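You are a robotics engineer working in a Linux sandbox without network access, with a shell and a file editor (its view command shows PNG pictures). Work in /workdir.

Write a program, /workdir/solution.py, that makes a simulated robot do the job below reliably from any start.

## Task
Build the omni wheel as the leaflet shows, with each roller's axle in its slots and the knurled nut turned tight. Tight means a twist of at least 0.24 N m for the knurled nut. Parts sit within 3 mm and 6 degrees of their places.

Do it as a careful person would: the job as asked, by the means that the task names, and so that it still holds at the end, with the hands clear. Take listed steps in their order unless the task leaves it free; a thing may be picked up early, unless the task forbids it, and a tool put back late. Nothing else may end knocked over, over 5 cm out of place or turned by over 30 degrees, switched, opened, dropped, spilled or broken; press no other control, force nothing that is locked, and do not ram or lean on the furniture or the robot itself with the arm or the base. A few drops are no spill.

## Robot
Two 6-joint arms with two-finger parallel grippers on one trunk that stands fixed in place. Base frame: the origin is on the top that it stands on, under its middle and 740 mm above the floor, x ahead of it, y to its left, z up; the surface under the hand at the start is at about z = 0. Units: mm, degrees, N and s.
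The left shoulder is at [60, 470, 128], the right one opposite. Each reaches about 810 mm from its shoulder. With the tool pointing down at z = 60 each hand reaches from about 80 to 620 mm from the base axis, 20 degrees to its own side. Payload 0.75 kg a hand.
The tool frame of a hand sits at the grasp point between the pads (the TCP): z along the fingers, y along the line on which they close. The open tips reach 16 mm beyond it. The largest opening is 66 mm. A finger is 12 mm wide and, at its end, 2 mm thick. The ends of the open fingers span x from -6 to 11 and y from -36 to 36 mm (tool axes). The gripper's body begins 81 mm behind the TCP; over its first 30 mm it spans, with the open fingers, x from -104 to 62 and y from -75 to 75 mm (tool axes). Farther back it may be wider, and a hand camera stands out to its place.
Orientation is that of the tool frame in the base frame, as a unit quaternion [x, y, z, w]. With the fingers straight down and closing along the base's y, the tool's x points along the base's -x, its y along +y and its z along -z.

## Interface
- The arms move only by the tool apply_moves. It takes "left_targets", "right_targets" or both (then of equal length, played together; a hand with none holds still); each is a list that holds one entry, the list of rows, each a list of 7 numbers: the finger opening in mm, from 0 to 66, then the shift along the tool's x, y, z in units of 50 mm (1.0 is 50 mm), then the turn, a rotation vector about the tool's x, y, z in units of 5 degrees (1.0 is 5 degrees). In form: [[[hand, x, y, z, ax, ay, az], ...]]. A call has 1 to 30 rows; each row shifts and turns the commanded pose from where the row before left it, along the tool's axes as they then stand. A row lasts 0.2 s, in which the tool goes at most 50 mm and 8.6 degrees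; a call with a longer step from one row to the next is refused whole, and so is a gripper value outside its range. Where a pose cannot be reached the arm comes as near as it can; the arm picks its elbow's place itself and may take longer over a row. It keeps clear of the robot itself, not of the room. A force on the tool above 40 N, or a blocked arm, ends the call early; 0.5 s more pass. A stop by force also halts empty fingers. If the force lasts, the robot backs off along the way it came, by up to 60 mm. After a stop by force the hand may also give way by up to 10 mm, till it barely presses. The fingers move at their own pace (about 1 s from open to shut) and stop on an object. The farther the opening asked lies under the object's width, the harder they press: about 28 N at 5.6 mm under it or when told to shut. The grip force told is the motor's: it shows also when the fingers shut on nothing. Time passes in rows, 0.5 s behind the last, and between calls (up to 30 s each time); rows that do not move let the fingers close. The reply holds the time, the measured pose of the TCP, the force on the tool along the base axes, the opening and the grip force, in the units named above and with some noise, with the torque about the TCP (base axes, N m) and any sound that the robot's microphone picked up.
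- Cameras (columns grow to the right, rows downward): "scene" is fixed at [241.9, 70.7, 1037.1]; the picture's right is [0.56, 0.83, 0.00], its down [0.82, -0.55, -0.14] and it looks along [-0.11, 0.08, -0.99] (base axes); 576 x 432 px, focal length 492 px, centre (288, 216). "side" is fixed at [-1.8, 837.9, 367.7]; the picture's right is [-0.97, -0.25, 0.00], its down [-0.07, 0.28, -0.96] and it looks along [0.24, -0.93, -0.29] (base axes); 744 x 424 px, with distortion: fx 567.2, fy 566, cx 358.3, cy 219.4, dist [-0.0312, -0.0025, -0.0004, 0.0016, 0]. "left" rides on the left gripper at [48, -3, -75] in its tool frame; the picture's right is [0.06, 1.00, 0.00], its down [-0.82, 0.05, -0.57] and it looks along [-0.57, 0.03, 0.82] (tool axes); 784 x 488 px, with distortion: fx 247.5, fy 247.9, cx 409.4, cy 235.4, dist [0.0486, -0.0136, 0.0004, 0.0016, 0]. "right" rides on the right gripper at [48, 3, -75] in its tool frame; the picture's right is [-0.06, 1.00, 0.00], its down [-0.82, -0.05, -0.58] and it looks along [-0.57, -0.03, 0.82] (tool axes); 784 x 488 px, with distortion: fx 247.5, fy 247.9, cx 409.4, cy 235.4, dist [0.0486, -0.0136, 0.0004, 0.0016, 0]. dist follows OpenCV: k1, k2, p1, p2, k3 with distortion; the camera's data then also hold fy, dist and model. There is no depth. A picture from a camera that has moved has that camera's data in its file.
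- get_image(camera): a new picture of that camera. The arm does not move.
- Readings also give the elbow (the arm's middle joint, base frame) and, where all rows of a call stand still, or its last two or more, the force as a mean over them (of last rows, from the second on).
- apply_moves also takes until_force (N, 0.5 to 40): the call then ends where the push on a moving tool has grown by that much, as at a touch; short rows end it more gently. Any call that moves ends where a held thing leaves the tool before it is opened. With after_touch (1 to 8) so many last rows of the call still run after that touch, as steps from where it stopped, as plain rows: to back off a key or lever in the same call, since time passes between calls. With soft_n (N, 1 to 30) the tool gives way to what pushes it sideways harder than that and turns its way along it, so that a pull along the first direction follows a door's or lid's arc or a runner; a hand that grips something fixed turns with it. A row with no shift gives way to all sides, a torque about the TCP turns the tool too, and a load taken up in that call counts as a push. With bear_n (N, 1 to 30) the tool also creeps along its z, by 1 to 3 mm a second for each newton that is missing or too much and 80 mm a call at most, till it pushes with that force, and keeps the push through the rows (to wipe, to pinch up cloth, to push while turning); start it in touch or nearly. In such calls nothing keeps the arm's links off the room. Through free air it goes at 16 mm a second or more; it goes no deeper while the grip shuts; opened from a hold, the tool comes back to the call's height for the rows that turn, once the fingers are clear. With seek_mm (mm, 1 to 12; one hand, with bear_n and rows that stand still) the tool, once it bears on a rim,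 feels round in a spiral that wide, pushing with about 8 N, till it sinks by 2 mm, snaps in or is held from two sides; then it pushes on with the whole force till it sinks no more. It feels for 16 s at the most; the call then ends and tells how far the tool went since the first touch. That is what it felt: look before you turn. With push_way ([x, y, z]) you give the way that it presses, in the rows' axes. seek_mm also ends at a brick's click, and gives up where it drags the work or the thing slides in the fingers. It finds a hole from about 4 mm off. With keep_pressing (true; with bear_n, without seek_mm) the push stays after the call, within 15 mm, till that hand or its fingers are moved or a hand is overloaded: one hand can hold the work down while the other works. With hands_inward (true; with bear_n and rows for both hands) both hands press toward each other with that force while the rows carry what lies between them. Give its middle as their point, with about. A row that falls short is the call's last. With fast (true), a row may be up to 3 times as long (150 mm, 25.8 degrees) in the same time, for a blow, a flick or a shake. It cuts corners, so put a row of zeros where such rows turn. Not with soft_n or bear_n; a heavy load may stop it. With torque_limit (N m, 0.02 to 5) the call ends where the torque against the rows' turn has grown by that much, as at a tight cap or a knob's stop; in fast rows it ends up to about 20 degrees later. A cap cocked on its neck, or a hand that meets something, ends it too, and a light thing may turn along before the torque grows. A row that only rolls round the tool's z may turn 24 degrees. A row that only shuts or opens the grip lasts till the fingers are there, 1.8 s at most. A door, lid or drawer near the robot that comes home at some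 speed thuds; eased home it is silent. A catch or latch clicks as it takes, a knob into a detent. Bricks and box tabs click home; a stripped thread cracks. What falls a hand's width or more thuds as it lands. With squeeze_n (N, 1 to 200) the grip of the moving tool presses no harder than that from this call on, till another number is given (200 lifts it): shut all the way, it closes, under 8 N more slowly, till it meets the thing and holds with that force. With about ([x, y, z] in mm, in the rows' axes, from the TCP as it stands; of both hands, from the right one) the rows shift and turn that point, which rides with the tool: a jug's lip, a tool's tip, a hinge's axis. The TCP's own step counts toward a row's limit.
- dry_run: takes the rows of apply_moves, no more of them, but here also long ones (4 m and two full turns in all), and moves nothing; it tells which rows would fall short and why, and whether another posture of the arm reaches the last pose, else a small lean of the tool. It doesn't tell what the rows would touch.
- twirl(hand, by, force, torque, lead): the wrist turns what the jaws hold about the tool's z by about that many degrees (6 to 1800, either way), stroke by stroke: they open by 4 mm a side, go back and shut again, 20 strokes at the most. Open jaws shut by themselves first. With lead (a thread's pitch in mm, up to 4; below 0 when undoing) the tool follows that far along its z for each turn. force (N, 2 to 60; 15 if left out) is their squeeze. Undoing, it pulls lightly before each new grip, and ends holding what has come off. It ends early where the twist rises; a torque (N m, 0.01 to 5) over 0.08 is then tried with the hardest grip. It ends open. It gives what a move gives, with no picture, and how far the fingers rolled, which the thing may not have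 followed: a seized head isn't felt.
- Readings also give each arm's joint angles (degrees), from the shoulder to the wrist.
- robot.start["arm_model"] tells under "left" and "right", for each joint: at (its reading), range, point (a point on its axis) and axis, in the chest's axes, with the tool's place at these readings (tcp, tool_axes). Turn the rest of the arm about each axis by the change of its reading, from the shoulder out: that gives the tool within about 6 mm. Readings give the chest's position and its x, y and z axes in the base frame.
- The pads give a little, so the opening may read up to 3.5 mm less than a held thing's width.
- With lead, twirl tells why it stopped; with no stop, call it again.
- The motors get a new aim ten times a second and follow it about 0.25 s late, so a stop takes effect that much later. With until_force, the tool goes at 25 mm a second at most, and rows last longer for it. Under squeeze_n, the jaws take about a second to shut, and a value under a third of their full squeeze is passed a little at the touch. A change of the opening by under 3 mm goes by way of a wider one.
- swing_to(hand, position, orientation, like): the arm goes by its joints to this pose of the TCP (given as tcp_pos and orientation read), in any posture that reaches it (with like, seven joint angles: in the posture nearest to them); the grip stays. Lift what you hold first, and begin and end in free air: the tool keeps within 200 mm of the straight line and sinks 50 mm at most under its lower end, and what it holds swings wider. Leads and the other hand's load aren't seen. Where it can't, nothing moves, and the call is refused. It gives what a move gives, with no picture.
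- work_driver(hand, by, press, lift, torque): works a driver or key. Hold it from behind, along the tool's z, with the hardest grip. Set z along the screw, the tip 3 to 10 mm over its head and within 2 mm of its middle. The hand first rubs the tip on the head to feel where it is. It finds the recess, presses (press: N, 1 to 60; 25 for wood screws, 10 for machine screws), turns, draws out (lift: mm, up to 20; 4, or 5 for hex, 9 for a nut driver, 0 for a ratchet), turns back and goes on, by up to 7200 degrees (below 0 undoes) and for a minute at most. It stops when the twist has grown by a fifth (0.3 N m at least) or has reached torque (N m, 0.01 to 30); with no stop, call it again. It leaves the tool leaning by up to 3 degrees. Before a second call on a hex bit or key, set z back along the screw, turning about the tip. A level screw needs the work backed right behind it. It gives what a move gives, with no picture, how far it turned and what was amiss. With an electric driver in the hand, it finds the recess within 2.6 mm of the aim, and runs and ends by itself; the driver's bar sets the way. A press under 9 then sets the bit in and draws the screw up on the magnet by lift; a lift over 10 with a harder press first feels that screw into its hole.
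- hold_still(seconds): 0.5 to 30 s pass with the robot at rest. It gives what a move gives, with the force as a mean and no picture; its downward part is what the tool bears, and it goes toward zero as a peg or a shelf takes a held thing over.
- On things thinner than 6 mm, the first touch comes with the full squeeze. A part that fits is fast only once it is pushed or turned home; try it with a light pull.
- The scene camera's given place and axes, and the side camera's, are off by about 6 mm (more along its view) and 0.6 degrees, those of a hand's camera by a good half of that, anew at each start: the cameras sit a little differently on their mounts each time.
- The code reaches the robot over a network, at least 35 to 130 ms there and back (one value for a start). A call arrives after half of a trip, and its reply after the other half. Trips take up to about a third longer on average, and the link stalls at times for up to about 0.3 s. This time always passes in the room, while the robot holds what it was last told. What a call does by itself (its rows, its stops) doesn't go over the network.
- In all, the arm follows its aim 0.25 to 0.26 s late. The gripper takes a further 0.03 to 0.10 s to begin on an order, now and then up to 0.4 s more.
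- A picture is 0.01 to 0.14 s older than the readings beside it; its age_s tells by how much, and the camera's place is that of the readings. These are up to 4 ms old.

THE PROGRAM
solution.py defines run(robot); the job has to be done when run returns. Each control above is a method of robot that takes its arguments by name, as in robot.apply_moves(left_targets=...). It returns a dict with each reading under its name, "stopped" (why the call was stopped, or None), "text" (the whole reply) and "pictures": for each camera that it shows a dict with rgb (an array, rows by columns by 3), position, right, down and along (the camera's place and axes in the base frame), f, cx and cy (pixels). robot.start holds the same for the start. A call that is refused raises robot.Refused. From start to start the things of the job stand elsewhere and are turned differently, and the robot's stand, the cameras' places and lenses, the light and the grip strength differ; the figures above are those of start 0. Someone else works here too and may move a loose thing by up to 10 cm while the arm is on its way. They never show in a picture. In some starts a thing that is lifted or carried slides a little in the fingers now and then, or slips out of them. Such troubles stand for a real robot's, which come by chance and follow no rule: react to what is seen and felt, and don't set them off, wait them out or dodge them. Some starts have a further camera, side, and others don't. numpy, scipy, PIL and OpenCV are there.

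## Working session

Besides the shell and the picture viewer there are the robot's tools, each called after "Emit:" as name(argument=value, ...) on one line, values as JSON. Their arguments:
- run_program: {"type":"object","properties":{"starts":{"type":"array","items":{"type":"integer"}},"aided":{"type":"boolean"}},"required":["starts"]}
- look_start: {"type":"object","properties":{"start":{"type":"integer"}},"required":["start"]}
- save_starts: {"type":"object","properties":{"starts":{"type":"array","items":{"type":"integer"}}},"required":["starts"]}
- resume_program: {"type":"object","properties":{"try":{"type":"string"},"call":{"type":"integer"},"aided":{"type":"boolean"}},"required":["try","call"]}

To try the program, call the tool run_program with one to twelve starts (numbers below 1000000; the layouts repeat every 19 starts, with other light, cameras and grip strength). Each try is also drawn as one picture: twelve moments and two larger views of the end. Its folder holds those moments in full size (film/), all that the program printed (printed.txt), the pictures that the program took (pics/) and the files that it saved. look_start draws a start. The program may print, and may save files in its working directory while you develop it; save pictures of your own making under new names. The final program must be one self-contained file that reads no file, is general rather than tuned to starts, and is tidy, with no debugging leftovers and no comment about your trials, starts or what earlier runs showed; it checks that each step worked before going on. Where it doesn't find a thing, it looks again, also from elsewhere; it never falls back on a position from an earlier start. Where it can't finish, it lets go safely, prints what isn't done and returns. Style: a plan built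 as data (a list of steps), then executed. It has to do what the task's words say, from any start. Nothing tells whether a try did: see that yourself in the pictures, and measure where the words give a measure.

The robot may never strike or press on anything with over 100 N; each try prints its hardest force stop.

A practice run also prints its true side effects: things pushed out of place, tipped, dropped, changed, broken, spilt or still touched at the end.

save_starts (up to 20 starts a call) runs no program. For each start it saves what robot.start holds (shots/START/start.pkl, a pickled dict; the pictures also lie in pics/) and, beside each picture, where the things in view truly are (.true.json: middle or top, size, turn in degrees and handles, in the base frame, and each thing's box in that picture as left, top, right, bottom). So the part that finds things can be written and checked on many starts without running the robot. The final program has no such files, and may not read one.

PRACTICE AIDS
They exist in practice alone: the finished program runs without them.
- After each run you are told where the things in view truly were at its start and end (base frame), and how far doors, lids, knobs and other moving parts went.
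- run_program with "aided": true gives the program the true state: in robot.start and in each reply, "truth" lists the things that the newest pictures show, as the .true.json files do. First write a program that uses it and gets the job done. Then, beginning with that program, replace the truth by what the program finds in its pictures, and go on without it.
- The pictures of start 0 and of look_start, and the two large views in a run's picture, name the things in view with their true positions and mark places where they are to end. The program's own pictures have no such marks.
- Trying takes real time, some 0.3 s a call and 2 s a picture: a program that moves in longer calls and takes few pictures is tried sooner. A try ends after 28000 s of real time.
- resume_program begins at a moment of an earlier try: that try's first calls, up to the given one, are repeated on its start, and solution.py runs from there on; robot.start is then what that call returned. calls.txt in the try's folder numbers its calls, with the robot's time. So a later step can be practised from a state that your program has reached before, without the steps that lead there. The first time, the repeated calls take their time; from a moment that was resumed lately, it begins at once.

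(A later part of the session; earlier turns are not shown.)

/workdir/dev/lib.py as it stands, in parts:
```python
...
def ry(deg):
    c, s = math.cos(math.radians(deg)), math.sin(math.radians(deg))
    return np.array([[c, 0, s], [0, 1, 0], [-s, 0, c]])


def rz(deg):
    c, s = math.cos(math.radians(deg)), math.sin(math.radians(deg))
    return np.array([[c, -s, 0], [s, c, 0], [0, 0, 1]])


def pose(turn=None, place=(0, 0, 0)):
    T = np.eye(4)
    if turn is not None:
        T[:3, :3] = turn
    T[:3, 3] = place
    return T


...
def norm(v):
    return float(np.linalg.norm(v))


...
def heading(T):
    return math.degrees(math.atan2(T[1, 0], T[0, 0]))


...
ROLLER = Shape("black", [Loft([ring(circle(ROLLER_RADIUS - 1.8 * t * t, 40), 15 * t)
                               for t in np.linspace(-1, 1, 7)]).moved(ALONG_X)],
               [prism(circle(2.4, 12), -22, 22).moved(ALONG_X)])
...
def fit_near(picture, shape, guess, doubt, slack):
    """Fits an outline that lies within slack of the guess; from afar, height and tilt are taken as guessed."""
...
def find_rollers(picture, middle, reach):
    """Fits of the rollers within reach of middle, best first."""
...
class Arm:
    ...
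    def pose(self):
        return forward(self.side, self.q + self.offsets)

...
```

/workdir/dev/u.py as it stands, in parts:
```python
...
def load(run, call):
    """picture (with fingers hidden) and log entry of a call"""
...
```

Emit:
run_program(starts=[88,89,90,91,92,93,94,95,96,97,98,99], aided=true)

```text
start 88: the program ran to its end; ended at 1419 s after 822 calls; force stops 0; side effects: none; picture: runs/036_start88/film.png
truly, at the start (base frame, mm): lower hub middle [252.0, 77.0, 23.0], turned -87.0 degrees; roller middle [104.0, 341.0, 12.0], turned 92.0 degrees; roller middle [368.0, 74.0, 12.0], turned -171.0 degrees; roller middle [360.0, 125.0, 12.0], turned -153.0 degrees; roller middle [125.0, 172.0, 12.0], turned -53.0 degrees; roller middle [172.0, 373.0, 12.0], turned -85.0 degrees; roller middle [494.0, 308.0, 12.0], turned 95.0 degrees; upper hub middle [257.0, -146.0, 10.0], turned 158.0 degrees; knurled nut middle [58.0, -265.0, 8.0], turned -12.0 degrees; leaflet middle [537.0, -10.0, 133.0], turned -95.0 degrees; roller holder middle [255.0, 280.0, 10.0], turned -90.0 degrees
truly, at the end (base frame, mm): lower hub middle [303.0, 38.0, 23.0], turned -148.0 degrees; roller middle [257.0, 63.0, 13.0], turned -118.0 degrees; roller middle [347.0, 66.0, 13.0], turned 122.0 degrees; roller middle [349.0, 14.0, 13.0], turned 62.0 degrees; roller middle [301.0, 90.0, 13.0], turned -178.0 degrees; roller middle [259.0, 10.0, 13.0], turned -58.0 degrees; roller middle [305.0, -14.0, 13.0], turned -178.0 degrees; upper hub middle [303.0, 38.0, 26.0], turned 32.0 degrees; knurled nut middle [303.0, 38.0, 43.0], turned 11.0 degrees; roller holder middle [255.0, 280.0, 10.0], turned -90.0 degrees; parts bin middle [540.0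, 550.0, 63.0], turned -90.0 degrees; tape measure middle [590.0, -390.0, 33.0], turned -65.0 degrees
Setback (test lodge): test drop
Setback (test lodge): test drop
Setback (lay roller 5 in its slots): the roller is not where it was
Setback (lay roller 5 in its slots): the roller is not where it was
Setback (start the nut): stopped in row 9 (right hand): the held thing left the tool; the commanded pose is now the measured one
Setback (start the nut): stopped in row 2 (left hand): the held thing left the tool; the commanded pose is now the measured one
The wheel is built and its nut is tight.
t=1419 calls=822 cpu=127

start 89: the program ran to its end; ended at 1009 s after 635 calls; force stops 0; side effects: none; picture: runs/036_start89/film.png
truly, at the start (base frame, mm): lower hub middle [305.0, 20.0, 23.0], turned -78.0 degrees; roller middle [512.0, 216.0, 12.0], turned 179.0 degrees; roller middle [190.0, 205.0, 12.0], turned -32.0 degrees; roller middle [339.0, 126.0, 12.0], turned -99.0 degrees; roller middle [182.0, -1.0, 12.0], turned -75.0 degrees; roller middle [202.0, 324.0, 12.0], turned 80.0 degrees; roller middle [432.0, 200.0, 12.0], turned 90.0 degrees; upper hub middle [309.0, -154.0, 10.0], turned -174.0 degrees; knurled nut middle [389.0, -297.0, 8.0], turned 173.0 degrees; roller holder middle [305.0, 230.0, 10.0], turned -90.0 degrees; leaflet middle [572.0, -45.0, 133.0], turned -94.0 degrees
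truly, at the end (base frame, mm): lower hub middle [302.0, 38.0, 23.0], turned -136.0 degrees; roller middle [252.0, 52.0, 13.0], turned 74.0 degrees; roller middle [340.0, 74.0, 13.0], turned -46.0 degrees; roller middle [352.0, 23.0, 13.0], turned -106.0 degrees; roller middle [290.0, 88.0, 13.0], turned -166.0 degrees; roller middle [265.0, 1.0, 13.0], turned 134.0 degrees; roller middle [315.0, -13.0, 13.0], turned 14.0 degrees; upper hub middle [302.0, 37.0, 26.0], turned 44.0 degrees; knurled nut middle [302.0, 38.0, 43.0], turned -52.0 degrees; roller holder middle [305.0, 230.0, 10.0], turned -90.0 degrees; parts bin middle [590.0, 500.0, 63.0], turned -90.0 degrees; tape measure middle [640.0, -440.0, 33.0], turned -65.0 degrees
The wheel is built and its nut is tight.
t=1009 calls=635 cpu=44

start 90: the program ran to its end; ended at 206 s after 95 calls; force stops 0; side effects: none; picture: runs/036_start90/film.png
truly, at the start (base frame, mm): lower hub middle [312.0, -128.0, 23.0], turned 5.0 degrees; roller middle [298.0, 238.0, 12.0], turned -59.0 degrees; roller middle [116.0, 147.0, 12.0], turned 119.0 degrees; roller middle [148.0, 26.0, 12.0], turned 89.0 degrees; roller middle [515.0, 190.0, 12.0], turned 169.0 degrees; roller middle [455.0, -40.0, 12.0], turned 147.0 degrees; roller middle [191.0, 191.0, 12.0], turned 96.0 degrees; upper hub middle [310.0, -369.0, 10.0], turned 112.0 degrees; knurled nut middle [168.0, -243.0, 8.0], turned 170.0 degrees; roller holder middle [305.0, 130.0, 10.0], turned -90.0 degrees; leaflet middle [604.0, -73.0, 133.0], turned -88.0 degrees; parts bin middle [590.0, 400.0, 63.0], turned -90.0 degrees
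truly, at the end (base frame, mm): lower hub middle [288.0, -198.0, 23.0], turned 6.0 degrees; roller middle [298.0, 238.0, 12.0], turned -59.0 degrees; roller middle [116.0, 147.0, 12.0], turned 119.0 degrees; roller middle [148.0, 26.0, 12.0], turned 89.0 degrees; roller middle [515.0, 190.0, 12.0], turned 169.0 degrees; roller middle [455.0, -40.0, 12.0], turned 147.0 degrees; roller middle [191.0, 191.0, 12.0], turned 96.0 degrees; upper hub middle [310.0, -369.0, 10.0], turned 112.0 degrees; knurled nut middle [168.0, -243.0, 8.0], turned 170.0 degrees; parts bin middle [590.0, 400.0, 63.0], turned -90.0 degrees; roller holder middle [305.0, 130.0, 10.0], turned -90.0 degrees; tape measure middle [640.0, -540.0, 33.0], turned -65.0 degrees
Setback (calibrate the arms): the views of the lower hub do not agree
Setback (calibrate the arms): the right hand cannot get a view
Setback (calibrate the arms): the right hand cannot get a view
Setback (calibrate the arms): the right hand cannot get a view
Setback (calibrate the arms): the right hand cannot get a view
Not done: calibrate the arms, and the steps after it.
t=206 calls=95 cpu=21

start 91: the program ran to its end; ended at 1691 s after 964 calls; force stops 0; side effects: none; picture: runs/036_start91/film.png
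truly, at the start (base frame, mm): lower hub middle [364.0, -10.0, 23.0], turned 20.0 degrees; roller middle [212.0, 102.0, 12.0], turned -135.0 degrees; roller middle [265.0, 263.0, 17.0], turned 26.0 degrees; roller middle [376.0, 344.0, 12.0], turned -156.0 degrees; roller middle [458.0, 273.0, 12.0], turned 98.0 degrees; roller middle [418.0, 164.0, 12.0], turned 9.0 degrees; roller middle [120.0, 277.0, 12.0], turned 153.0 degrees; upper hub middle [154.0, -130.0, 10.0], turned -141.0 degrees; knurled nut middle [393.0, -280.0, 8.0], turned -116.0 degrees; roller holder middle [305.0, 230.0, 10.0], turned -90.0 degrees; leaflet middle [591.0, -46.0, 133.0], turned -89.0 degrees; parts bin middle [590.0, 500.0, 63.0], turned -90.0 degrees
truly, at the end (base frame, mm): lower hub middle [383.0, -108.0, 23.0], turned 29.0 degrees; roller middle [429.0, -82.0, 13.0], turned -61.0 degrees; roller middle [382.0, -159.0, 13.0], turned -1.0 degrees; roller middle [428.0, -134.0, 13.0], turned 59.0 degrees; roller middle [339.0, -81.0, 13.0], turned 59.0 degrees; roller middle [384.0, -55.0, 13.0], turned 179.0 degrees; roller middle [337.0, -132.0, 13.0], turned 119.0 degrees; upper hub middle [383.0, -107.0, 26.0], turned -91.0 degrees; knurled nut middle [383.0, -108.0, 43.0], turned -93.0 degrees; roller holder middle [305.0, 230.0, 10.0], turned -90.0 degrees; parts bin middle [590.0, 500.0, 63.0], turned -90.0 degrees; tape measure middle [640.0, -440.0, 33.0], turned -65.0 degrees
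Setback (test lodge): test drop
Setback (lay roller 4 in its slots): the roller is not where it was
Setback (lay roller 4 in its slots): the roller is not where it was
Setback (test lodge): no roller is to be seen
Setback (lay roller 6 in its slots): the roller is not where it was
The wheel is built and its nut is tight.
t=1691 calls=964 cpu=142

start 92: the program ran to its end; ended at 1140 s after 711 calls; force stops 0; side effects: none; picture: runs/036_start92/film.png
truly, at the start (base frame, mm): lower hub middle [285.0, 11.0, 23.0], turned -90.0 degrees; roller middle [169.0, 84.0, 12.0], turned -90.0 degrees; roller middle [107.0, 183.0, 12.0], turned -17.0 degrees; roller middle [396.0, 322.0, 12.0], turned 74.0 degrees; roller middle [189.0, 315.0, 12.0], turned 155.0 degrees; roller middle [449.0, 51.0, 12.0], turned 138.0 degrees; roller middle [307.0, 143.0, 12.0], turned -1.0 degrees; upper hub middle [337.0, -158.0, 10.0], turned -170.0 degrees; knurled nut middle [150.0, -277.0, 8.0], turned -152.0 degrees; leaflet middle [606.0, 47.0, 133.0], turned -92.0 degrees; roller holder middle [305.0, 230.0, 10.0], turned -90.0 degrees
truly, at the end (base frame, mm): lower hub middle [228.0, 64.0, 23.0], turned -139.0 degrees; roller middle [218.0, 116.0, 13.0], turned -169.0 degrees; roller middle [277.0, 47.0, 13.0], turned -109.0 degrees; roller middle [238.0, 13.0, 13.0], turned 11.0 degrees; roller middle [189.0, 30.0, 13.0], turned -49.0 degrees; roller middle [179.0, 81.0, 13.0], turned 71.0 degrees; roller middle [267.0, 99.0, 13.0], turned -49.0 degrees; upper hub middle [228.0, 64.0, 26.0], turned -139.0 degrees; knurled nut middle [228.0, 64.0, 43.0], turned 144.0 degrees; roller holder middle [305.0, 230.0, 10.0], turned -90.0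 degrees; parts bin middle [590.0, 500.0, 63.0], turned -90.0 degrees; tape measure middle [640.0, -440.0, 33.0], turned -65.0 degrees
Setback (test lodge): test drop
Setback (lay roller 5 in its slots): the roller is not where it was
Setback (lay roller 5 in its slots): the roller is not where it was
Setback (test lodge): test drop
The wheel is built and its nut is tight.
t=1140 calls=711 cpu=115

start 93: the program ran to its end; ended at 1403 s after 857 calls; force stops 0; side effects: none; picture: runs/036_start93/film.png
truly, at the start (base frame, mm): lower hub middle [247.0, -18.0, 23.0], turned -84.0 degrees; roller middle [2.0, 122.0, 12.0], turned -146.0 degrees; roller middle [349.0, -84.0, 12.0], turned -84.0 degrees; roller middle [68.0, 119.0, 12.0], turned -7.0 degrees; roller middle [283.0, 346.0, 12.0], turned 61.0 degrees; roller middle [120.0, 70.0, 12.0], turned 164.0 degrees; roller middle [435.0, 270.0, 12.0], turned -158.0 degrees; upper hub middle [214.0, -245.0, 10.0], turned -8.0 degrees; knurled nut middle [384.0, -263.0, 8.0], turned 35.0 degrees; roller holder middle [255.0, 180.0, 10.0], turned -90.0 degrees; leaflet middle [532.0, -11.0, 133.0], turned -89.0 degrees; parts bin middle [540.0, 450.0, 63.0], turned -90.0 degrees
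truly, at the end (base frame, mm): lower hub middle [244.0, -21.0, 23.0], turned -103.0 degrees; roller middle [293.0, -7.0, 13.0], turned 107.0 degrees; roller middle [233.0, -72.0, 13.0], turned 167.0 degrees; roller middle [256.0, 29.0, 13.0], turned -13.0 degrees; roller middle [206.0, 14.0, 13.0], turned 47.0 degrees; roller middle [282.0, -57.0, 13.0], turned -133.0 degrees; roller middle [194.0, -37.0, 13.0], turned 107.0 degrees; upper hub middle [244.0, -21.0, 26.0], turned 77.0 degrees; knurled nut middle [244.0, -21.0, 43.0], turned 65.0 degrees; parts bin middle [540.0, 450.0, 63.0], turned -90.0 degrees; roller holder middle [255.0, 180.0, 10.0], turned -90.0 degrees; tape measure middle [590.0, -490.0, 33.0], turned -65.0 degrees
Setback (lay roller 4 in its slots): the roller is not where it was
Setback (test lodge): test drop
Setback (test lodge): test drop
Setback (lay roller 6 in its slots): the roller is not where it was
The wheel is built and its nut is tight.
t=1402 calls=857 cpu=112

start 94: the program ran to its end; ended at 813 s after 637 calls; force stops 0; side effects: none; picture: runs/036_start94/film.png
truly, at the start (base frame, mm): lower hub middle [260.0, 36.0, 23.0], turned -21.0 degrees; roller middle [389.0, 90.0, 12.0], turned 82.0 degrees; roller middle [103.0, 198.0, 12.0], turned -25.0 degrees; roller middle [338.0, 360.0, 12.0], turned 119.0 degrees; roller middle [269.0, 363.0, 12.0], turned 158.0 degrees; roller middle [95.0, 43.0, 12.0], turned 105.0 degrees; roller middle [402.0, 202.0, 12.0], turned -97.0 degrees; upper hub middle [316.0, -171.0, 10.0], turned 42.0 degrees; knurled nut middle [165.0, -254.0, 8.0], turned 0.0 degrees; leaflet middle [574.0, 5.0, 133.0], turned -97.0 degrees; roller holder middle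 [305.0, 230.0, 10.0], turned -90.0 degrees
truly, at the end (base frame, mm): lower hub middle [243.0, 52.0, 23.0], turned -41.0 degrees; roller middle [292.0, 70.0, 13.0], turned 109.0 degrees; roller middle [283.0, 19.0, 13.0], turned -130.0 degrees; roller middle [234.0, 1.0, 13.0], turned 170.0 degrees; roller middle [204.0, 86.0, 13.0], turned 50.0 degrees; roller middle [195.0, 35.0, 13.0], turned 110.0 degrees; roller middle [252.0, 104.0, 13.0], turned -11.0 degrees; upper hub middle [243.0, 52.0, 26.0], turned -41.0 degrees; knurled nut middle [243.0, 52.0, 43.0], turned -34.0 degrees; roller holder middle [305.0, 230.0, 10.0], turned -90.0 degrees; parts bin middle [590.0, 500.0, 63.0], turned -90.0 degrees; tape measure middle [640.0, -440.0, 33.0], turned -65.0 degrees
Setback (start the nut): the nut is not where it was
The wheel is built and its nut is tight.
t=813 calls=637 cpu=41

start 95: the program ran to its end; ended at 1122 s after 753 calls; force stops 0; side effects: none; picture: runs/036_start95/film.png
truly, at the start (base frame, mm): lower hub middle [173.0, -14.0, 23.0], turned 20.0 degrees; roller middle [246.0, 99.0, 12.0], turned 168.0 degrees; roller middle [333.0, 134.0, 12.0], turned -76.0 degrees; roller middle [58.0, 248.0, 12.0], turned -45.0 degrees; roller middle [200.0, 345.0, 12.0], turned 179.0 degrees; roller middle [18.0, 170.0, 12.0], turned 122.0 degrees; roller middle [381.0, 285.0, 12.0], turned -131.0 degrees; upper hub middle [257.0, -190.0, 10.0], turned -1.0 degrees; knurled nut middle [184.0, -312.0, 8.0], turned 109.0 degrees; leaflet middle [477.0, -19.0, 133.0], turned -95.0 degrees; roller holder middle [205.0, 230.0, 10.0], turned -90.0 degrees; parts bin middle [490.0, 500.0, 63.0], turned -90.0 degrees
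truly, at the end (base frame, mm): lower hub middle [168.0, -33.0, 23.0], turned 2.0 degrees; roller middle [192.0, 14.0, 13.0], turned 152.0 degrees; roller middle [220.0, -30.0, 13.0], turned -88.0 degrees; roller middle [144.0, -79.0, 13.0], turned -28.0 degrees; roller middle [115.0, -36.0, 13.0], turned 92.0 degrees; roller middle [140.0, 12.0, 13.0], turned 32.0 degrees; roller middle [196.0, -77.0, 13.0], turned 32.0 degrees; upper hub middle [168.0, -33.0, 26.0], turned 122.0 degrees; knurled nut middle [168.0, -33.0, 43.0], turned 36.0 degrees; parts bin middle [490.0, 500.0, 63.0], turned -90.0 degrees; tape measure middle [540.0, -440.0, 33.0], turned -65.0 degrees; roller holder middle [205.0, 230.0, 10.0], turned -90.0 degrees
Setback (put on the upper hub): stopped in row 9 (right hand): the held thing left the tool; the commanded pose is now the measured one
The wheel is built and its nut is tight.
t=1122 calls=753 cpu=62

start 96: the program ran to its end; ended at 1921 s after 957 calls; force stops 0; side effects: none; picture: runs/036_start96/film.png
truly, at the start (base frame, mm): lower hub middle [203.0, -41.0, 23.0], turned -103.0 degrees; roller middle [91.0, -19.0, 12.0], turned -121.0 degrees; roller middle [281.0, 262.0, 19.0], turned 75.0 degrees; roller middle [216.0, 101.0, 12.0], turned 55.0 degrees; roller middle [397.0, 233.0, 12.0], turned 166.0 degrees; roller middle [98.0, 221.0, 12.0], turned 19.0 degrees; roller middle [384.0, 286.0, 12.0], turned 176.0 degrees; upper hub middle [138.0, -259.0, 10.0], turned 74.0 degrees; knurled nut middle [259.0, -351.0, 8.0], turned 108.0 degrees; leaflet middle [491.0, -48.0, 133.0], turned -91.0 degrees; roller holder middle [255.0, 230.0, 10.0], turned -90.0 degrees
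truly, at the end (base frame, mm): lower hub middle [302.0, -44.0, 23.0], turned -103.0 degrees; roller middle [258.0, -58.0, 15.0], turned 164.0 degrees; roller middle [291.0, -95.0, 13.0], turned -13.0 degrees; roller middle [341.0, -79.0, 13.0], turned -133.0 degrees; roller middle [352.0, -29.0, 13.0], turned -73.0 degrees; roller middle [314.0, 6.0, 13.0], turned 167.0 degrees; roller middle [264.0, -9.0, 13.0], turned 47.0 degrees; upper hub middle [138.0, -259.0, 10.0], turned 74.0 degrees; knurled nut middle [259.0, -351.0, 8.0], turned 108.0 degrees; roller holder middle [259.0, 233.0, 10.0], turned -93.0 degrees; parts bin middle [540.0, 500.0, 63.0], turned -90.0 degrees; tape measure middle [590.0, -440.0, 33.0], turned -65.0 degrees
Setback (lay roller 1 in its slots): the fingers did not close on the roller
Setback (test lodge): test drop
Setback (test lodge): test drop
Setback (lay roller 6 in its slots): the roller is not where it was
Setback (lay roller 6 in its slots): the roller is not where it was
Setback (lay roller 6 in its slots): the roller is not where it was
Setback (lay roller 6 in its slots): the roller is not where it was
Setback (lay roller 6 in its slots): the roller is not where it was
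Setback (lay roller 6 in its slots): the roller is not where it was
Setback (lay roller 6 in its slots): the roller is not where it was
Setback (lay roller 6 in its slots): the roller is not where it was
Setback (lay roller 6 in its slots): the roller is not where it was
Setback (lay roller 6 in its slots): the roller is not where it was
Setback (lay roller 6 in its slots): the roller is not where it was
Setback (lay roller 6 in its slots): the roller is not where it was
Not done: lay roller 6 in its slots, and the steps after it.
t=1921 calls=957 cpu=458

start 97: the program ran to its end; ended at 1356 s after 766 calls; force stops 0; side effects: none; picture: runs/036_start97/film.png
truly, at the start (base frame, mm): lower hub middle [347.0, -62.0, 23.0], turned 108.0 degrees; roller middle [446.0, 269.0, 12.0], turned 28.0 degrees; roller middle [306.0, 107.0, 12.0], turned -14.0 degrees; roller middle [130.0, 34.0, 12.0], turned 57.0 degrees; roller middle [154.0, 261.0, 12.0], turned -12.0 degrees; roller middle [228.0, -30.0, 12.0], turned 167.0 degrees; roller middle [433.0, 109.0, 12.0], turned -15.0 degrees; upper hub middle [82.0, -176.0, 10.0], turned 75.0 degrees; knurled nut middle [347.0, -226.0, 8.0], turned -155.0 degrees; roller holder middle [305.0, 230.0, 10.0], turned -90.0 degrees; leaflet middle [580.0, -25.0, 133.0], turned -87.0 degrees; parts bin middle [590.0, 500.0, 63.0], turned -90.0 degrees
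truly, at the end (base frame, mm): lower hub middle [340.0, -67.0, 23.0], turned -18.0 degrees; roller middle [351.0, -118.0, 13.0], turned 12.0 degrees; roller middle [390.0, -83.0, 13.0], turned -108.0 degrees; roller middle [302.0, -102.0, 13.0], turned 133.0 degrees; roller middle [329.0, -16.0, 13.0], turned 12.0 degrees; roller middle [291.0, -51.0, 13.0], turned 73.0 degrees; roller middle [379.0, -32.0, 13.0], turned 132.0 degrees; upper hub middle [340.0, -67.0, 26.0], turned -19.0 degrees; knurled nut middle [340.0, -67.0, 43.0], turned -144.0 degrees; roller holder middle [305.0, 230.0, 10.0], turned -90.0 degrees; parts bin middle [590.0, 500.0, 63.0], turned -90.0 degrees; tape measure middle [640.0, -440.0, 33.0], turned -65.0 degrees
Setback (test lodge): test drop
Setback (test lodge): test drop
The wheel is built and its nut is tight.
t=1356 calls=766 cpu=70

start 98: the program ran to its end; ended at 1195 s after 910 calls; force stops 0; side effects: none; picture: runs/036_start98/film.png
truly, at the start (base frame, mm): lower hub middle [150.0, 16.0, 23.0], turned -85.0 degrees; roller middle [99.0, 146.0, 12.0], turned -163.0 degrees; roller middle [18.0, 307.0, 12.0], turned -164.0 degrees; roller middle [-51.0, 155.0, 12.0], turned 124.0 degrees; roller middle [253.0, 66.0, 12.0], turned -75.0 degrees; roller middle [266.0, 215.0, 12.0], turned 15.0 degrees; roller middle [240.0, 334.0, 12.0], turned -118.0 degrees; upper hub middle [190.0, -189.0, 10.0], turned -36.0 degrees; knurled nut middle [16.0, -125.0, 8.0], turned -103.0 degrees; tape measure middle [490.0, -440.0, 33.0], turned -65.0 degrees; parts bin middle [440.0, 500.0, 63.0], turned -90.0 degrees; roller holder middle [155.0, 230.0, 10.0], turned -90.0 degrees
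truly, at the end (base frame, mm): lower hub middle [181.0, 42.0, 23.0], turned -101.0 degrees; roller middle [131.0, 25.0, 13.0], turned 109.0 degrees; roller middle [220.0, 7.0, 13.0], turned 49.0 degrees; roller middle [171.0, -9.0, 13.0], turned 169.0 degrees; roller middle [190.0, 93.0, 13.0], turned -11.0 degrees; roller middle [230.0, 59.0, 13.0], turned 109.0 degrees; roller middle [142.0, 77.0, 13.0], turned 49.0 degrees; upper hub middle [181.0, 42.0, 26.0], turned 19.0 degrees; knurled nut middle [181.0, 42.0, 43.0], turned -128.0 degrees; parts bin middle [440.0, 500.0, 63.0], turned -90.0 degrees; tape measure middle [490.0, -440.0, 33.0], turned -65.0 degrees; roller holder middle [155.0, 230.0, 10.0], turned -90.0 degrees
Setback (lay roller 2 in its slots): the roller is not where it was
Setback (test lodge): test drop
Setback (test lodge): test drop
Setback (lay roller 5 in its slots): the roller is not where it was
Setback (lay roller 5 in its slots): the fingers do not get down to the roller
The wheel is built and its nut is tight.
t=1195 calls=910 cpu=138

start 99: the program ran to its end; ended at 1351 s after 859 calls; force stops 0; side effects: none; picture: runs/036_start99/film.png
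truly, at the start (base frame, mm): lower hub middle [323.0, 8.0, 23.0], turned 22.0 degrees; roller middle [93.0, 150.0, 12.0], turned 86.0 degrees; roller middle [336.0, 121.0, 12.0], turned -11.0 degrees; roller middle [191.0, 48.0, 12.0], turned 12.0 degrees; roller middle [345.0, 355.0, 12.0], turned 32.0 degrees; roller middle [203.0, 359.0, 12.0], turned -53.0 degrees; roller middle [424.0, 210.0, 12.0], turned -71.0 degrees; upper hub middle [311.0, -191.0, 10.0], turned -37.0 degrees; knurled nut middle [313.0, -312.0, 8.0], turned 82.0 degrees; roller holder middle [305.0, 230.0, 10.0], turned -90.0 degrees; leaflet middle [587.0, 17.0, 133.0], turned -85.0 degrees; parts bin middle [590.0, 500.0, 63.0], turned -90.0 degrees
truly, at the end (base frame, mm): lower hub middle [323.0, 26.0, 23.0], turned -41.0 degrees; roller middle [362.0, -7.0, 13.0], turned 49.0 degrees; roller middle [372.0, 43.0, 13.0], turned -71.0 degrees; roller middle [313.0, -25.0, 13.0], turned 170.0 degrees; roller middle [333.0, 77.0, 13.0], turned 169.0 degrees; roller middle [274.0, 8.0, 13.0], turned 109.0 degrees; roller middle [283.0, 60.0, 13.0], turned 49.0 degrees; upper hub middle [323.0, 26.0, 26.0], turned 19.0 degrees; knurled nut middle [323.0, 26.0, 43.0], turned -121.0 degrees; roller holder middle [305.0, 230.0, 10.0], turned -90.0 degrees; parts bin middle [590.0, 500.0, 63.0], turned -90.0 degrees; tape measure middle [640.0, -440.0, 33.0], turned -65.0 degrees
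Setback (test lodge): test drop
Setback (test lodge): test drop
The wheel is built and its nut is tight.
t=1351 calls=859 cpu=77
```

```bash
cd /workdir; cut -c1-330 runs/036_start90/trace.txt | tail -45; grep -h "test foot" runs/036_*/trace.txt | grep -v " ok " | cut -c1-220; grep -h "test foot" runs/036_*/trace.txt | grep -c " ok "; grep -h "dry" runs/036_*/trace.txt | grep -c False;  grep -h "dry" runs/036_*/trace.txt | grep -c True
```

```text
 64   142     move left to (241.8 -33.3 140.0 h19.9 t0.0) miss [-0.6 -2.7  2.2] roll 90
 65   142     fit blue fit((281.9 -205.5 1.4 h4.4 t0.5),350,0.95)
 66   144     move left to (224.1 -31.0 140.0 h18.1 t0.0) miss [-0.7 -1.2  2.2] roll 90
 67   144     fit blue fit((280.4 -201.8 -0.5 h4.3 t0.2),399,0.94)
 68   149     move left to (310.0 -4.1 150.0 h108.1 t0.0) miss [ 1.8 -0.4  2.9] roll 10
 69   149     fit blue fit((279.8 -201.3 -2.0 h3.7 t0.7),121,0.95)
 70   152     resume
 72   154     move left to (137.4 -61.8 150.0 h107.9 t0.0) miss [1.5 0.3 4.9] roll -10
 73   154     fit blue fit((278.2 -203.7 -2.9 h4.8 t0.7),151,0.95)
 74   158     move left to (225.3 -32.4 140.0 h-161.8 t0.0) miss [-0.3  0.3  2. ] roll -90
 75   158     fit blue fit((281.0 -202.7 -1.4 h4.6 t0.3),439,0.97)
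 76   163     move left to (231.7 -51.9 80.0 h108.2 t0.0) miss [-0.8  1.3  0.3] roll -0
 77   163     fit blue fit((282.1 -203.8 -0.1 h4.7 t0.2),233,0.94)
 77   163   !! calibrate the right hand cannot get a view
 77   163 free_hands
 79   167 survey
 79   167   search lower hub
 80   172         move left to (270.0 470.0 250.0 h180.0 t0.0) miss [ 5.2  1.  -5.4] roll -0
 81   172           fit blue fit((299.5 -193.2 0.0 h5.9 t0.0),129,0.90)
 81   172           fit orange fit((322.1 -363.7 -0.0 h52.9 t0.0),135,0.98)
 81   172         notice [holder@(313.7 133.8 0.0 h-0.1 t0.0) upper hub@(322.1 -363.7 0.0 h52.9 t0.0) roller@(305.5 240.7 11.5 h121.5 t0.0) roller@(464.7 -34.3 11.5 h145.1 t0.0) roller@(522.3 195.6 11.5 h-8.9 t0.0) roller@(157.6 28.9 11.5 h89.8 t0.0) roller@(125.1 148.1 11.5 h120.6 t0.0) roller@(199.0 193.9 11.5 h98.0 t0.0) nut@
 81   172       overlook leaflet (518.0 -68.0 0.0 h3.0 t0.0) bin [486. 336.]
 81   172 calibrate
 82   181     move left to (241.7 -33.3 140.0 h19.9 t0.0) miss [ 1.2 -0.8  1.9] roll 90
 83   181     fit blue fit((281.9 -204.1 0.8 h4.6 t0.4),342,0.97)
 84   184     move left to (224.5 -31.1 140.0 h18.2 t0.0) miss [-0.5 -0.1  1.1] roll 90
 85   184     fit blue fit((280.7 -202.5 0.2 h4.3 t0.1),413,0.95)
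 86   188     move left to (310.9 -2.5 150.0 h108.3 t0.0) miss [0.8 0.1 2.1] roll 10
 87   188     fit blue fit((281.9 -201.8 -1.1 h4.8 t0.7),118,0.92)
 88   191     move left to (137.4 -60.6 150.0 h108.0 t0.0) miss [ 0.3  0.3 -3. ] roll -9
 89   191     fit blue fit((278.5 -203.0 -1.9 h4.6 t0.7),149,0.94)
 90   195     move left to (224.8 -32.4 140.0 h-161.8 t0.0) miss [-0.   0.6  1.1] roll -90
 91   195     fit blue fit((280.8 -202.8 -1.6 h4.6 t0.4),433,0.96)
 92   200     move left to (231.3 -52.1 80.0 h108.2 t0.0) miss [-0.8  1.3 -0.2] roll 0
 93   200     fit blue fit((281.7 -204.1 -0.3 h4.6 t0.1),227,0.93)
 93   200   !! calibrate the right hand cannot get a view
 93   200 free_hands
 93   200 survey
 93   200   search lower hub
 94   206         move left to (270.0 470.0 250.0 h180.0 t0.0) miss [ 2.8 -0.9 -5.2] roll -0
 95   206           fit blue fit((299.5 -193.2 0.0 h5.9 t0.0),127,0.89)
 95   206           fit orange fit((322.1 -363.7 -0.0 h52.9 t0.0),134,0.99)
 95   206         notice [holder@(313.8 133.8 0.0 h-0.0 t0.0) upper hub@(322.1 -363.7 0.0 h52.9 t0.0) roller@(305.5 240.7 11.5 h121.5 t0.0) roller@(464.6 -34.2 11.5 h145.0 t0.0) roller@(522.3 195.6 11.5 h-8.8 t0.0) roller@(157.6 28.9 11.5 h89.8 t0.0) roller@(125.1 148.1 11.5 h120.7 t0.0) roller@(199.0 193.9 11.5 h98.0 t0.0) nut@
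 95   206       overlook leaflet (518.0 -68.0 0.0 h3.0 t0.0) bin [488. 336.]
 95   206 free_hands
118   175 TEXT test foot roller@(86.8 -322.0 11.5 h-178.0 t0.0) right dry 28 [ 78. 154.  17. -27.  14.  64.] FAIL  [ 0.6 -0.6 -2.7]
 74   150 TEXT test foot roller@(100.0 -9.4 11.5 h-61.0 t0.0) left dry 2 [-85. 483.  20.  -0.   0. -39.] FAIL  [ -4.5  -2.4 -17.5]
44
873
362
```

```bash
cd /workdir && grep -n "test drop\|!!" runs/036_start96/trace.txt | cut -c1-150 | head -24; awk '$1>=430 && $1<=500' runs/036_start96/trace.txt | grep -v "nudge\|dry\|fit orange" | cut -c1-260 | head -70
```

```text
202:148   242     !! take the fingers did not close on the roller
203:148   242   !! add_roller the fingers did not close on the roller
348:265   452 TEXT test drop roller at (-40.4 0.1 42.6 h70.0 t0.2)
815:579   777 TEXT test drop roller at (-45.5 0.4 45.2 h-28.9 t0.4)
873:608   844       !! approach the roller is not where it was
874:608   844     !! take the roller is not where it was
875:608   844   !! add_roller the roller is not where it was
933:635   912       !! approach the roller is not where it was
934:635   912     !! take the roller is not where it was
935:635   912   !! add_roller the roller is not where it was
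1023:678  1034       !! approach the roller is not where it was
1024:678  1034     !! take the roller is not where it was
1025:678  1034   !! add_roller the roller is not where it was
1068:694  1108       !! approach the roller is not where it was
1069:694  1108     !! take the roller is not where it was
1070:694  1108   !! add_roller the roller is not where it was
1158:737  1234       !! approach the roller is not where it was
1159:737  1234     !! take the roller is not where it was
1160:737  1234   !! add_roller the roller is not where it was
1200:751  1302       !! approach the roller is not where it was
1201:751  1302     !! take the roller is not where it was
1202:751  1302   !! add_roller the roller is not where it was
1288:793  1420       !! approach the roller is not where it was
1289:793  1420     !! take the roller is not where it was
430   559         move right to (102.4 -98.2 87.5 h-143.9 t0.0) miss [-0.4  0.5 -5.1] roll 48
431   559           fit blue fit((199.7 -43.8 -0.2 h17.4 t0.2),105,0.89)
431   559         notice [roller@(95.6 -91.9 11.5 h34.0 t0.0) roller@(245.9 57.8 11.5 h-1.2 t0.0) lower hub@(199.7 -43.8 0.0 h17.4 t0.0)]
433   559       = [roller@(95.6 -91.9 11.5 h-146.0 t0.0) hold(0.1,(98.1 -90.2 19.5 h-146.0 t0.0),37,23)]
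434   566       move right to (98.1 -90.2 87.5 h-146.0 t0.0) miss [-0.5 -0.4 -2. ] roll 50
435   568       lower h38.0 miss [ 0.8  0.2 -2.8 -0.1  0.1 -0.1] F[-0.4  1.2  5.2]
441   576       descend ok
442   577       set_grip 15.5 -> 21.1
445   582       see_load (2.8 -0.0 8.1 h-0.0 t3.3) pitch -3.3
446   585     move right to (190.6 -95.0 75.2 h167.4 t3.3) miss [ 0.2 -1.6 -1.3] roll 84
447   585     see_load (2.9 -0.0 8.1 h0.1 t4.2) pitch -4.2
447   585     fit blue fit((199.5 -43.8 0.0 h17.6 t0.3),304,0.84)
448   587     lower h30.0 miss [-1.  -0.9 -3.3  0.2  1.1  0.4] F[0.3 1.3 3.9]
449   587     see_load (2.8 -0.0 8.2 h0.0 t3.6) pitch -3.5
449   587     fit blue fit((199.5 -43.8 0.2 h17.6 t0.1),300,0.84)
456   595     descend ok
457   596     set_grip 33.0 -> 33.1
460   600     fit blue fit((199.2 -44.3 0.1 h17.5 t0.3),359,0.86)
460   600     seat True [-0.1 -0.4 -0.5  0.   1.3  0.4] 48 0.77
460   600 add_roller
465   600   take right roller@(245.9 57.8 11.5 h-1.2 t0.0)
465   600     approach right roller@(245.9 57.8 11.5 h-1.2 t0.0)
466   605         move right to (248.9 57.8 87.5 h178.8 t0.0) miss [-0.  -1.2  0.8] roll 72
467   605           fit blue fit((199.3 -43.4 0.1 h17.6 t0.2),232,0.91)
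467   605         notice [roller@(246.7 60.6 11.5 h75.2 t0.0) lower hub@(199.3 -43.4 0.0 h17.6 t0.0)]
468   610         move right to (245.7 63.6 87.5 h-89.8 t0.0) miss [1.1 0.5 2.2] roll -19
469   610         notice [roller@(246.5 60.8 11.5 h75.5 t0.0)]
470   618         move right to (247.5 57.8 87.5 h90.5 t0.0) miss [-1.5  1.3  3.5] roll 160
471   618           fit blue fit((198.9 -43.6 -0.2 h17.4 t0.2),91,0.98)
471   618         notice [roller@(246.7 60.4 11.5 h75.2 t0.0) lower hub@(198.9 -43.6 0.0 h17.4 t0.0)]
471   618       = [roller@(246.7 60.4 11.5 h75.2 t0.0) hold(2.4,(249.0 62.5 19.5 h-119.8 t0.0),37,23)]
472   625       move right to (249.0 62.5 87.5 h-119.8 t0.0) miss [ 0.9 -2.4  0.6] roll 10
473   627       lower h38.0 miss [ 0.4 -1.2 -0.1  0.1  1.2 -0.2] F[2.  3.7 3.9]
479   635       descend ok
480   636       set_grip 15.5 -> 23.0
483   640       see_load (2.1 -0.0 7.9 h169.4 t2.1) pitch -2.1
483   640   lay_aside right [left right]
483   640     put_down right (260.0 60.0 11.5 h-49.3 t0.0)
484   645         move right to (261.2 58.0 87.3 h120.1 t2.1) miss [-0.4 -0.6  4.2] roll 129
485   645         see_load (2.1 -0.0 7.9 h169.3 t2.7) pitch -2.6
486   647         lower h16.0 miss [-2.  -0.7  0.2  0.9 -0.9  0.2] F[0.5 2.1 2.9]
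489   651         descend ok
490   652         set_grip 34.6 -> 34.7
492   657 add_roller
495   657   TEXT left hand would fall short: row 1 (row 1: the arm would meet the other arm; short by 51.0 mm and 4.0 degrees; another posture of the arm reaches the last pose)
497   657   take right roller@(260.0 60.0 11.5 h-49.3 t0.0)
497   657     approach right roller@(260.0 60.0 11.5 h-49.3 t0.0)
498   661         move right to (261.2 57.1 87.5 h130.7 t0.0) miss [-2.  -1.6  1.7] roll 118
499   661           fit blue fit((199.0 -43.8 -0.4 h17.6 t0.4),125,0.95)
499   661         notice [roller@(261.4 62.2 11.5 h131.1 t0.0) lower hub@(199.0 -43.8 0.0 h17.6 t0.0)]
500   668         move right to (272.4 49.5 85.7 h-48.9 t15.0) miss [2.3 0.7 2.1] roll -64
```

```bash
cd /workdir && awk '$1>=500 && $1<=640' runs/036_start96/trace.txt | grep -v "nudge\|dry\|fit orange\|fit blue\|lower h\|descend\|set_grip\|move \|approach right\|approach left" | cut -c1-230 | head -90; cat dev/t_v.py | head -30
```

```text
501   668       = [roller@(261.8 62.0 11.5 h-49.1 t0.0) hold(4.2,(261.2 62.6 20.0 h-49.1 t15.0),37,23)]
512   687       see_load (2.4 -0.1 8.2 h0.2 t17.8) pitch -17.8
512   687   lay_aside right [left right]
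512   687     put_down right (280.0 40.0 11.5 h-49.2 t0.0)
514   689         see_load (2.4 -0.1 8.1 h0.2 t17.9) pitch -17.9
521   701 add_roller
526   701   take right roller@(280.0 40.0 11.5 h-49.2 t0.0)
528   705       = [roller@(280.6 39.3 11.5 h-48.4 t0.0) hold(0.2,(278.7 41.5 19.5 h-48.4 t0.0),37,23)]
540   723       see_load (2.5 -0.1 6.0 h0.3 t3.1) pitch -3.1
542   728     see_load (2.5 -0.0 5.9 h0.4 t3.1) pitch -3.1
544   730     see_load (2.5 -0.0 5.9 h0.2 t2.9) pitch -2.9
555   744     seat True [ 1.   0.3 -0.4 -0.   2.4  0.2] 45 0.71
560   744 take right roller@(89.6 -20.9 11.5 h59.1 t0.0)
564   749     = [roller@(89.4 -20.6 11.5 h60.0 t0.0) hold(7.1,(94.1 -15.9 16.9 h-135.0 t30.0),37,23)]
575   768     see_load (2.7 0.0 8.0 h164.2 t30.5) pitch -26.2
579   777 TEXT test drop roller at (-45.5 0.4 45.2 h-28.9 t0.4)
579   777 free_hands
581   781 survey
583   785       overlook leaflet (396.0 -46.0 0.0 h-1.5 t0.0) bin [432. 432.]
583   785 inspect
585   794     seat True [ 0.7 -0.8 -0.8  0.   0.3 -0.3] 34 0.67
585   794     seat True [ 0.6  0.3  0.4 -0.  -1.8  1.5] 27 0.60
585   794     seat True [-0.1 -0.4 -1.3  0.  -1.5  0.5] 37 0.67
585   794     seat False [ 0.2 -1.  -0.1 -0.   2.5 -1. ] 17 0.24
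585   794     seat True [-0.6  0.  -0.8  0.   0.6  0.2] 42 0.75
585   794     seat True [ 1.   0.1 -0.8 -0.   0.8 -0. ] 54 0.82
587   804     seat False [ 0.6 -0.5 -2.5 -0.  -2.4  0.9] 7 0.10
590   816     seat False [ 1.1 -0.3  0.3 -0.  -0.1  2.7] 8 0.18
590   816   = {0, 1, 2, 4, 5} False None
590   816 add_roller
591   816   TEXT left hand would fall short: row 1 (row 1: joint 6 at its end (1 is at the shoulder); short by 199.0 mm and 54.0 degrees; no clear posture reaches the last pose from here)
592   816   TEXT left hand would fall short: row 1 (row 1: joint 6 at its end (1 is at the shoulder); short by 168.0 mm and 41.0 degrees; no clear posture reaches the last pose from here)
596   816   take right roller@(152.7 -57.5 11.5 h161.6 t0.0)
604   833       TEXT right hand would fall short: row 1 (row 1: joint 6 at its end (1 is at the shoulder); short by 54.0 mm and 103.0 degrees; another posture of the arm reaches the last pose)
605   833       TEXT right hand would fall short: row 1 (row 1: joint 6 at its end (1 is at the shoulder); short by 54.0 mm and 103.0 degrees; another posture of the arm reaches the last pose)
606   833       TEXT right hand would fall short: row 1 (row 1: joint 6 at its end (1 is at the shoulder); short by 57.0 mm and 119.0 degrees; another posture of the arm reaches the last pose)
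608   844       !! approach the roller is not where it was
608   844     !! take the roller is not where it was
608   844   !! add_roller the roller is not where it was
608   844 free_hands
608   844 survey
610   854       overlook leaflet (396.0 -46.0 0.0 h-1.5 t0.0) bin [432. 432.]
610   854 inspect
612   862     seat True [ 0.6 -0.7 -0.6  0.  -0.3 -0.2] 34 0.68
612   862     seat True [ 0.6  0.5  0.6  0.  -0.2  0.3] 25 0.54
612   862     seat True [-0.  -0.4 -1.3 -0.  -3.   1.2] 35 0.64
612   862     seat False [ 0.6 -0.5  0.2  0.   3.7  0.9] 16 0.23
612   862     seat True [-0.5  0.1 -0.2 -0.   0.1  0.7] 44 0.77
612   862     seat True [ 1.1  0.1 -0.9  0.   0.1  0.2] 55 0.85
614   872     seat False [ 0.5 -0.1 -1.9  0.  -4.1  3.3] 8 0.12
617   884     seat False [ 0.7 -0.7 -2.2  0.  -0.2  1. ] 12 0.27
617   884   = {0, 1, 2, 4, 5} False None
617   884 add_roller
618   884   TEXT left hand would fall short: row 1 (row 1: joint 6 at its end (1 is at the shoulder); short by 199.0 mm and 54.0 degrees; no clear posture reaches the last pose from here)
619   884   TEXT left hand would fall short: row 1 (row 1: joint 6 at its end (1 is at the shoulder); short by 169.0 mm and 41.0 degrees; no clear posture reaches the last pose from here)
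623   884   take right roller@(152.7 -57.9 11.5 h161.7 t0.0)
631   900       TEXT right hand would fall short: row 1 (row 1: joint 6 at its end (1 is at the shoulder); short by 54.0 mm and 103.0 degrees; another posture of the arm reaches the last pose)
632   900       TEXT right hand would fall short: row 1 (row 1: joint 6 at its end (1 is at the shoulder); short by 54.0 mm and 103.0 degrees; another posture of the arm reaches the last pose)
633   900       TEXT right hand would fall short: row 1 (row 1: joint 6 at its end (1 is at the shoulder); short by 57.0 mm and 118.0 degrees; another posture of the arm reaches the last pose)
635   912       !! approach the roller is not where it was
635   912     !! take the roller is not where it was
635   912   !! add_roller the roller is not where it was
635   912 free_hands
635   912 survey
637   921       overlook leaflet (396.0 -46.0 0.0 h-1.5 t0.0) bin [432. 432.]
637   921 inspect
639   928     seat False [-0.3  1.1  2.5  0.  -3.4  1.6] 32 0.62
639   928     seat True [ 0.5  0.8  1.1  0.   0.8 -0.5] 25 0.52
639   928     seat True [-0.1 -0.1 -0.6 -0.  -1.1  0.1] 39 0.71
639   928     seat False [ 0.5 -0.9  1.2  0.   3.4  0.9] 17 0.24
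639   928     seat True [-0.8  0.   0.  -0.   0.2  0.8] 33 0.66
639   928     seat True [ 0.8  0.2 -0.7 -0.   0.3 -0.1] 55 0.82
from u import *
run=sys.argv[1]; name=sys.argv[2]; half=int(sys.argv[3]); sc=int(sys.argv[4]); cols=int(sys.argv[5]); ims=[]
for c in map(int,sys.argv[6:]):
    p,e=load(run,c)
    if ',' in name: at=np.array(eval(name),float)
    else: at=np.array([t for t in e[6] if t['name']==name][0]['centre'],float)
    uv,_=p.project(at); u,v=uv.astype(int)
    im=draw(p,[],sc,(max(u-half,0),max(v-half,0),u+half,v+half),0.6).copy()
    cv2.putText(im,str(c),(4,16),0,.55,(255,255,255),1); ims.append(im)
cv2.imwrite('/tmp/a.png',tile(ims,cols))
```

```bash
cd /workdir/dev && cat u.py | head -50; python3 - <<'EOF'
import pickle
L=pickle.load(open('/workdir/runs/036_start96/log.pkl','rb'))
print([(e[0],e[1][0]) for e in L if 580<e[0]<620])
e=[e for e in L if e[0]==585][0]
print([(t['name'],t['centre'],t['yaw'],t['tilt']) for t in e[6] if t['name'] in('roller','lower hub')])
EOF
python3 t_v.py 036_start96 153,-57,15 70 2 3 585 587 590 599 603 608
```

```text
import sys, pickle, glob, json, time
sys.path.insert(0,'/workdir/dev')
from lib import *
np.set_printoptions(precision=2, suppress=True, linewidth=190)
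def draw(pic, items, sc=2, crop=None, gamma=0.8):
    im = (255*(pic.image/255.)**gamma).astype(np.uint8)[..., ::-1].copy()
    im = cv2.resize(im, None, fx=sc, fy=sc, interpolation=cv2.INTER_CUBIC)
    cols=[(0,255,0),(0,0,255),(255,255,0),(255,0,255),(0,255,255)]
    for k,it in enumerate(items):
        shape, T = it[:2]
        p, uv, out = outline(pic, inv(pic.camera)@T, shape)
        for u in uv: cv2.circle(im, tuple(np.round(((u+.5)*sc-.5)).astype(int)), 0 if sc<3 else 1, cols[k%5], -1)
    if crop: im = im[crop[1]*sc:crop[3]*sc, crop[0]*sc:crop[2]*sc]
    return im
def tile(ims, cols):
    h=max(i.shape[0] for i in ims); w=max(i.shape[1] for i in ims)
    ims=[np.pad(i,((0,h-i.shape[0]),(0,w-i.shape[1]),(0,0))) for i in ims]
    while len(ims)%cols: ims.append(ims[0]*0)
    return np.vstack([np.hstack(ims[i:i+cols]) for i in range(0,len(ims),cols)])
def truth(st):
    th={}
    for f in glob.glob(f'/workdir/shots/{st}/pics/*.true.json'):
        for t in json.load(open(f))['things']: th[(t['name'],tuple(t['centre']))]=t
    return list(th.values())
from PIL import Image
def load(run, call):
    """picture (with fingers hidden) and log entry of a call"""
    d = glob.glob(f'/workdir/runs/{run}')[0]
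    L = pickle.load(open(d + '/log.pkl', 'rb'))
    i, e = next((i, e) for i, e in enumerate(L) if e[0] == call)
    F = sorted((f for f in glob.glob(f'{d}/pics/*.png') if '/000_' not in f), key=lambda f: int(f.split('/')[-1].split('_')[0]))
    f = F[i]; assert f.endswith(e[1] + '.png'), (f, len(F), len(L))
    data = json.load(open(f[:-4] + '.json')); data = data.get('camera', data)
    data['rgb'] = np.array(Image.open(f).convert('RGB'))
    if e[1] == 'scene': return Picture(data), e
    p = Picture(data, e[3] @ e[4]); p.hide(fingers(e[5]), e[3])
    return p, e
[(583, 's'), (585, 'r'), (587, 'r'), (590, 'r'), (603, 'r'), (608, 'r'), (610, 's'), (612, 'r'), (614, 'r'), (617, 'r')]
[('lower hub', [202.0, -43.0, 23.0], -103.0, 0), ('roller', [158.0, -56.0, 15.0], 164.0, 24), ('roller', [190.0, -93.0, 13.0], -13.0, 120), ('roller', [240.0, -77.0, 13.0], -133.0, 16), ('roller', [252.0, -27.0, 13.0], -73.0, 0), ('roller', [213.0, 8.0, 13.0], 167.0, 0), ('roller', [164.0, -8.0, 13.0], 47.0, 0)]Traceback (most recent call last):
  File "/workdir/dev/t_v.py", line 4, in <module>
    p,e=load(run,c)
        ~~~~^^^^^^^
  File "/workdir/dev/u.py", line 30, in load
    i, e = next((i, e) for i, e in enumerate(L) if e[0] == call)
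           ~~~~^^^^^^^^^^^^^^^^^^^^^^^^^^^^^^^^^^^^^^^^^^^^^^^^^
StopIteration
```

```bash
cd /workdir/dev && python3 t_v.py 036_start96 153,-57,15 70 2 3 585 587 590 603 608
```

```text
(no output)
```

View /tmp/a.png

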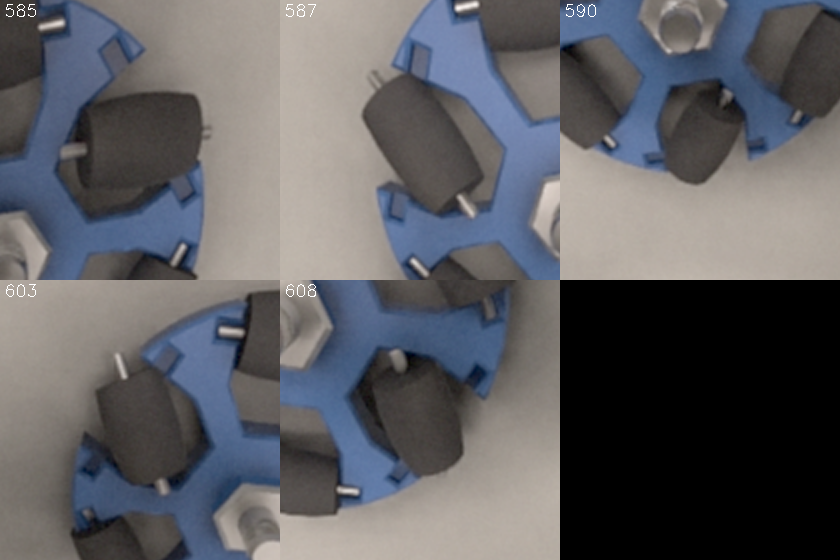

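```bash
cd /workdir/dev && cat > /tmp/t1.py <<'EOF'
from u import *
for c in (585,587,590,603,608,612,614,617,630,635):
    try: p,e=load('036_start96',c)
    except StopIteration: continue
    F=[f for f in find_rollers(p,(153,-57),60) if norm(f.pose[:2,3]-(156,-56))<22]
    print(c,[(f.pose[:3,3].round(1),round(heading(f.pose)),round(math.degrees(math.asin(f.pose[2,0]))),f.count,round(f.share,2)) for f in F])
    best=[]
    for yaw,pitch in itertools.product(range(0,360,45),(0,25,55)):
        f=fit_near(p,ROLLER,pose(rz(yaw)@ry(pitch),(155,-57,15)),(8,8,6,.01,20,25),5); best.append(f)
    f=max(best,key=lambda f:f.share); print('    best',f.pose[:3,3].round(1),round(heading(f.pose)),round(math.degrees(math.asin(f.pose[2,0]))),f.count,round(f.share,2))
EOF
cp /tmp/t1.py t_x.py; python3 t_x.py; awk '$1>=596 && $1<=608' ../runs/036_start96/trace.txt | grep -v "dry\|TEXT" | cut -c1-230; grep -n "move_hub" ../runs/036_start96/trace.txt
```

```text
585 [(array([154.4, -57.1,  13.6]), -16, 9, 49, 0.72)]
    best [154.3 -57.1  13.4] -16 12 49 0.72
587 [(array([154.3, -58.1,  14.2]), -16, 8, 61, 0.86)]
    best [154.3 -58.2  13.9] 164 -9 65 0.93
590 [(array([153. , -57.5,  11.9]), 162, -3, 35, 0.73)]
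    best [153.4 -57.5  12.7] 163 -6 36 0.78
603 [(array([155. , -58.2,  13.8]), -17, 5, 36, 0.61)]
    best [154.7 -58.1  14.8] 164 -12 36 0.61
608 []
    best [155.8 -57.2  18.3] -8 16 31 0.5
612 [(array([154.5, -57.3,  13.7]), -16, 11, 48, 0.68)]
    best [154.4 -57.3  13.3] 164 -12 53 0.75
614 [(array([154.3, -58.1,  13.5]), -16, 9, 59, 0.84)]
    best [154.3 -58.1  13.5] 164 -10 60 0.87
617 [(array([152.9, -57.9,  11.9]), 162, -2, 38, 0.76)]
    best [153.1 -57.8  12.5] 163 -7 37 0.8
630 []
    best [155.1 -58.3  14.4] -17 6 37 0.61
635 []
    best [156.8 -57.7  21.5] 170 -21 34 0.52
596   816   take right roller@(152.7 -57.5 11.5 h161.6 t0.0)
596   816     approach right roller@(152.7 -57.5 11.5 h161.6 t0.0)
602   833         move right to (154.6 -60.0 91.5 h146.6 t0.0) miss [-1.9 -1.3 -4.2] roll 110
603   833           fit blue fit((198.9 -44.3 -0.1 h17.2 t0.5),187,0.71)
603   833         notice [roller@(155.9 -58.8 11.5 h-17.0 t0.0) lower hub@(198.9 -44.3 0.0 h17.2 t0.0)]
607   844         move right to (152.9 -58.0 91.5 h-32.0 t0.0) miss [ 1.5  0.9 -1.7] roll -71
608   844           fit blue fit((198.6 -43.9 0.2 h17.2 t0.4),249,0.69)
608   844         notice [lower hub@(198.6 -43.9 0.0 h17.2 t0.0)]
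608   844       !! approach the roller is not where it was
608   844     !! take the roller is not where it was
608   844   !! add_roller the roller is not where it was
608   844 free_hands
608   844 survey
608   844   search lower hub
966:644   947 move_hub
1101:703  1143 move_hub
1234:762  1345 move_hub
1364:816  1514 move_hub
1493:871  1688 move_hub
1624:925  1848 move_hub
```

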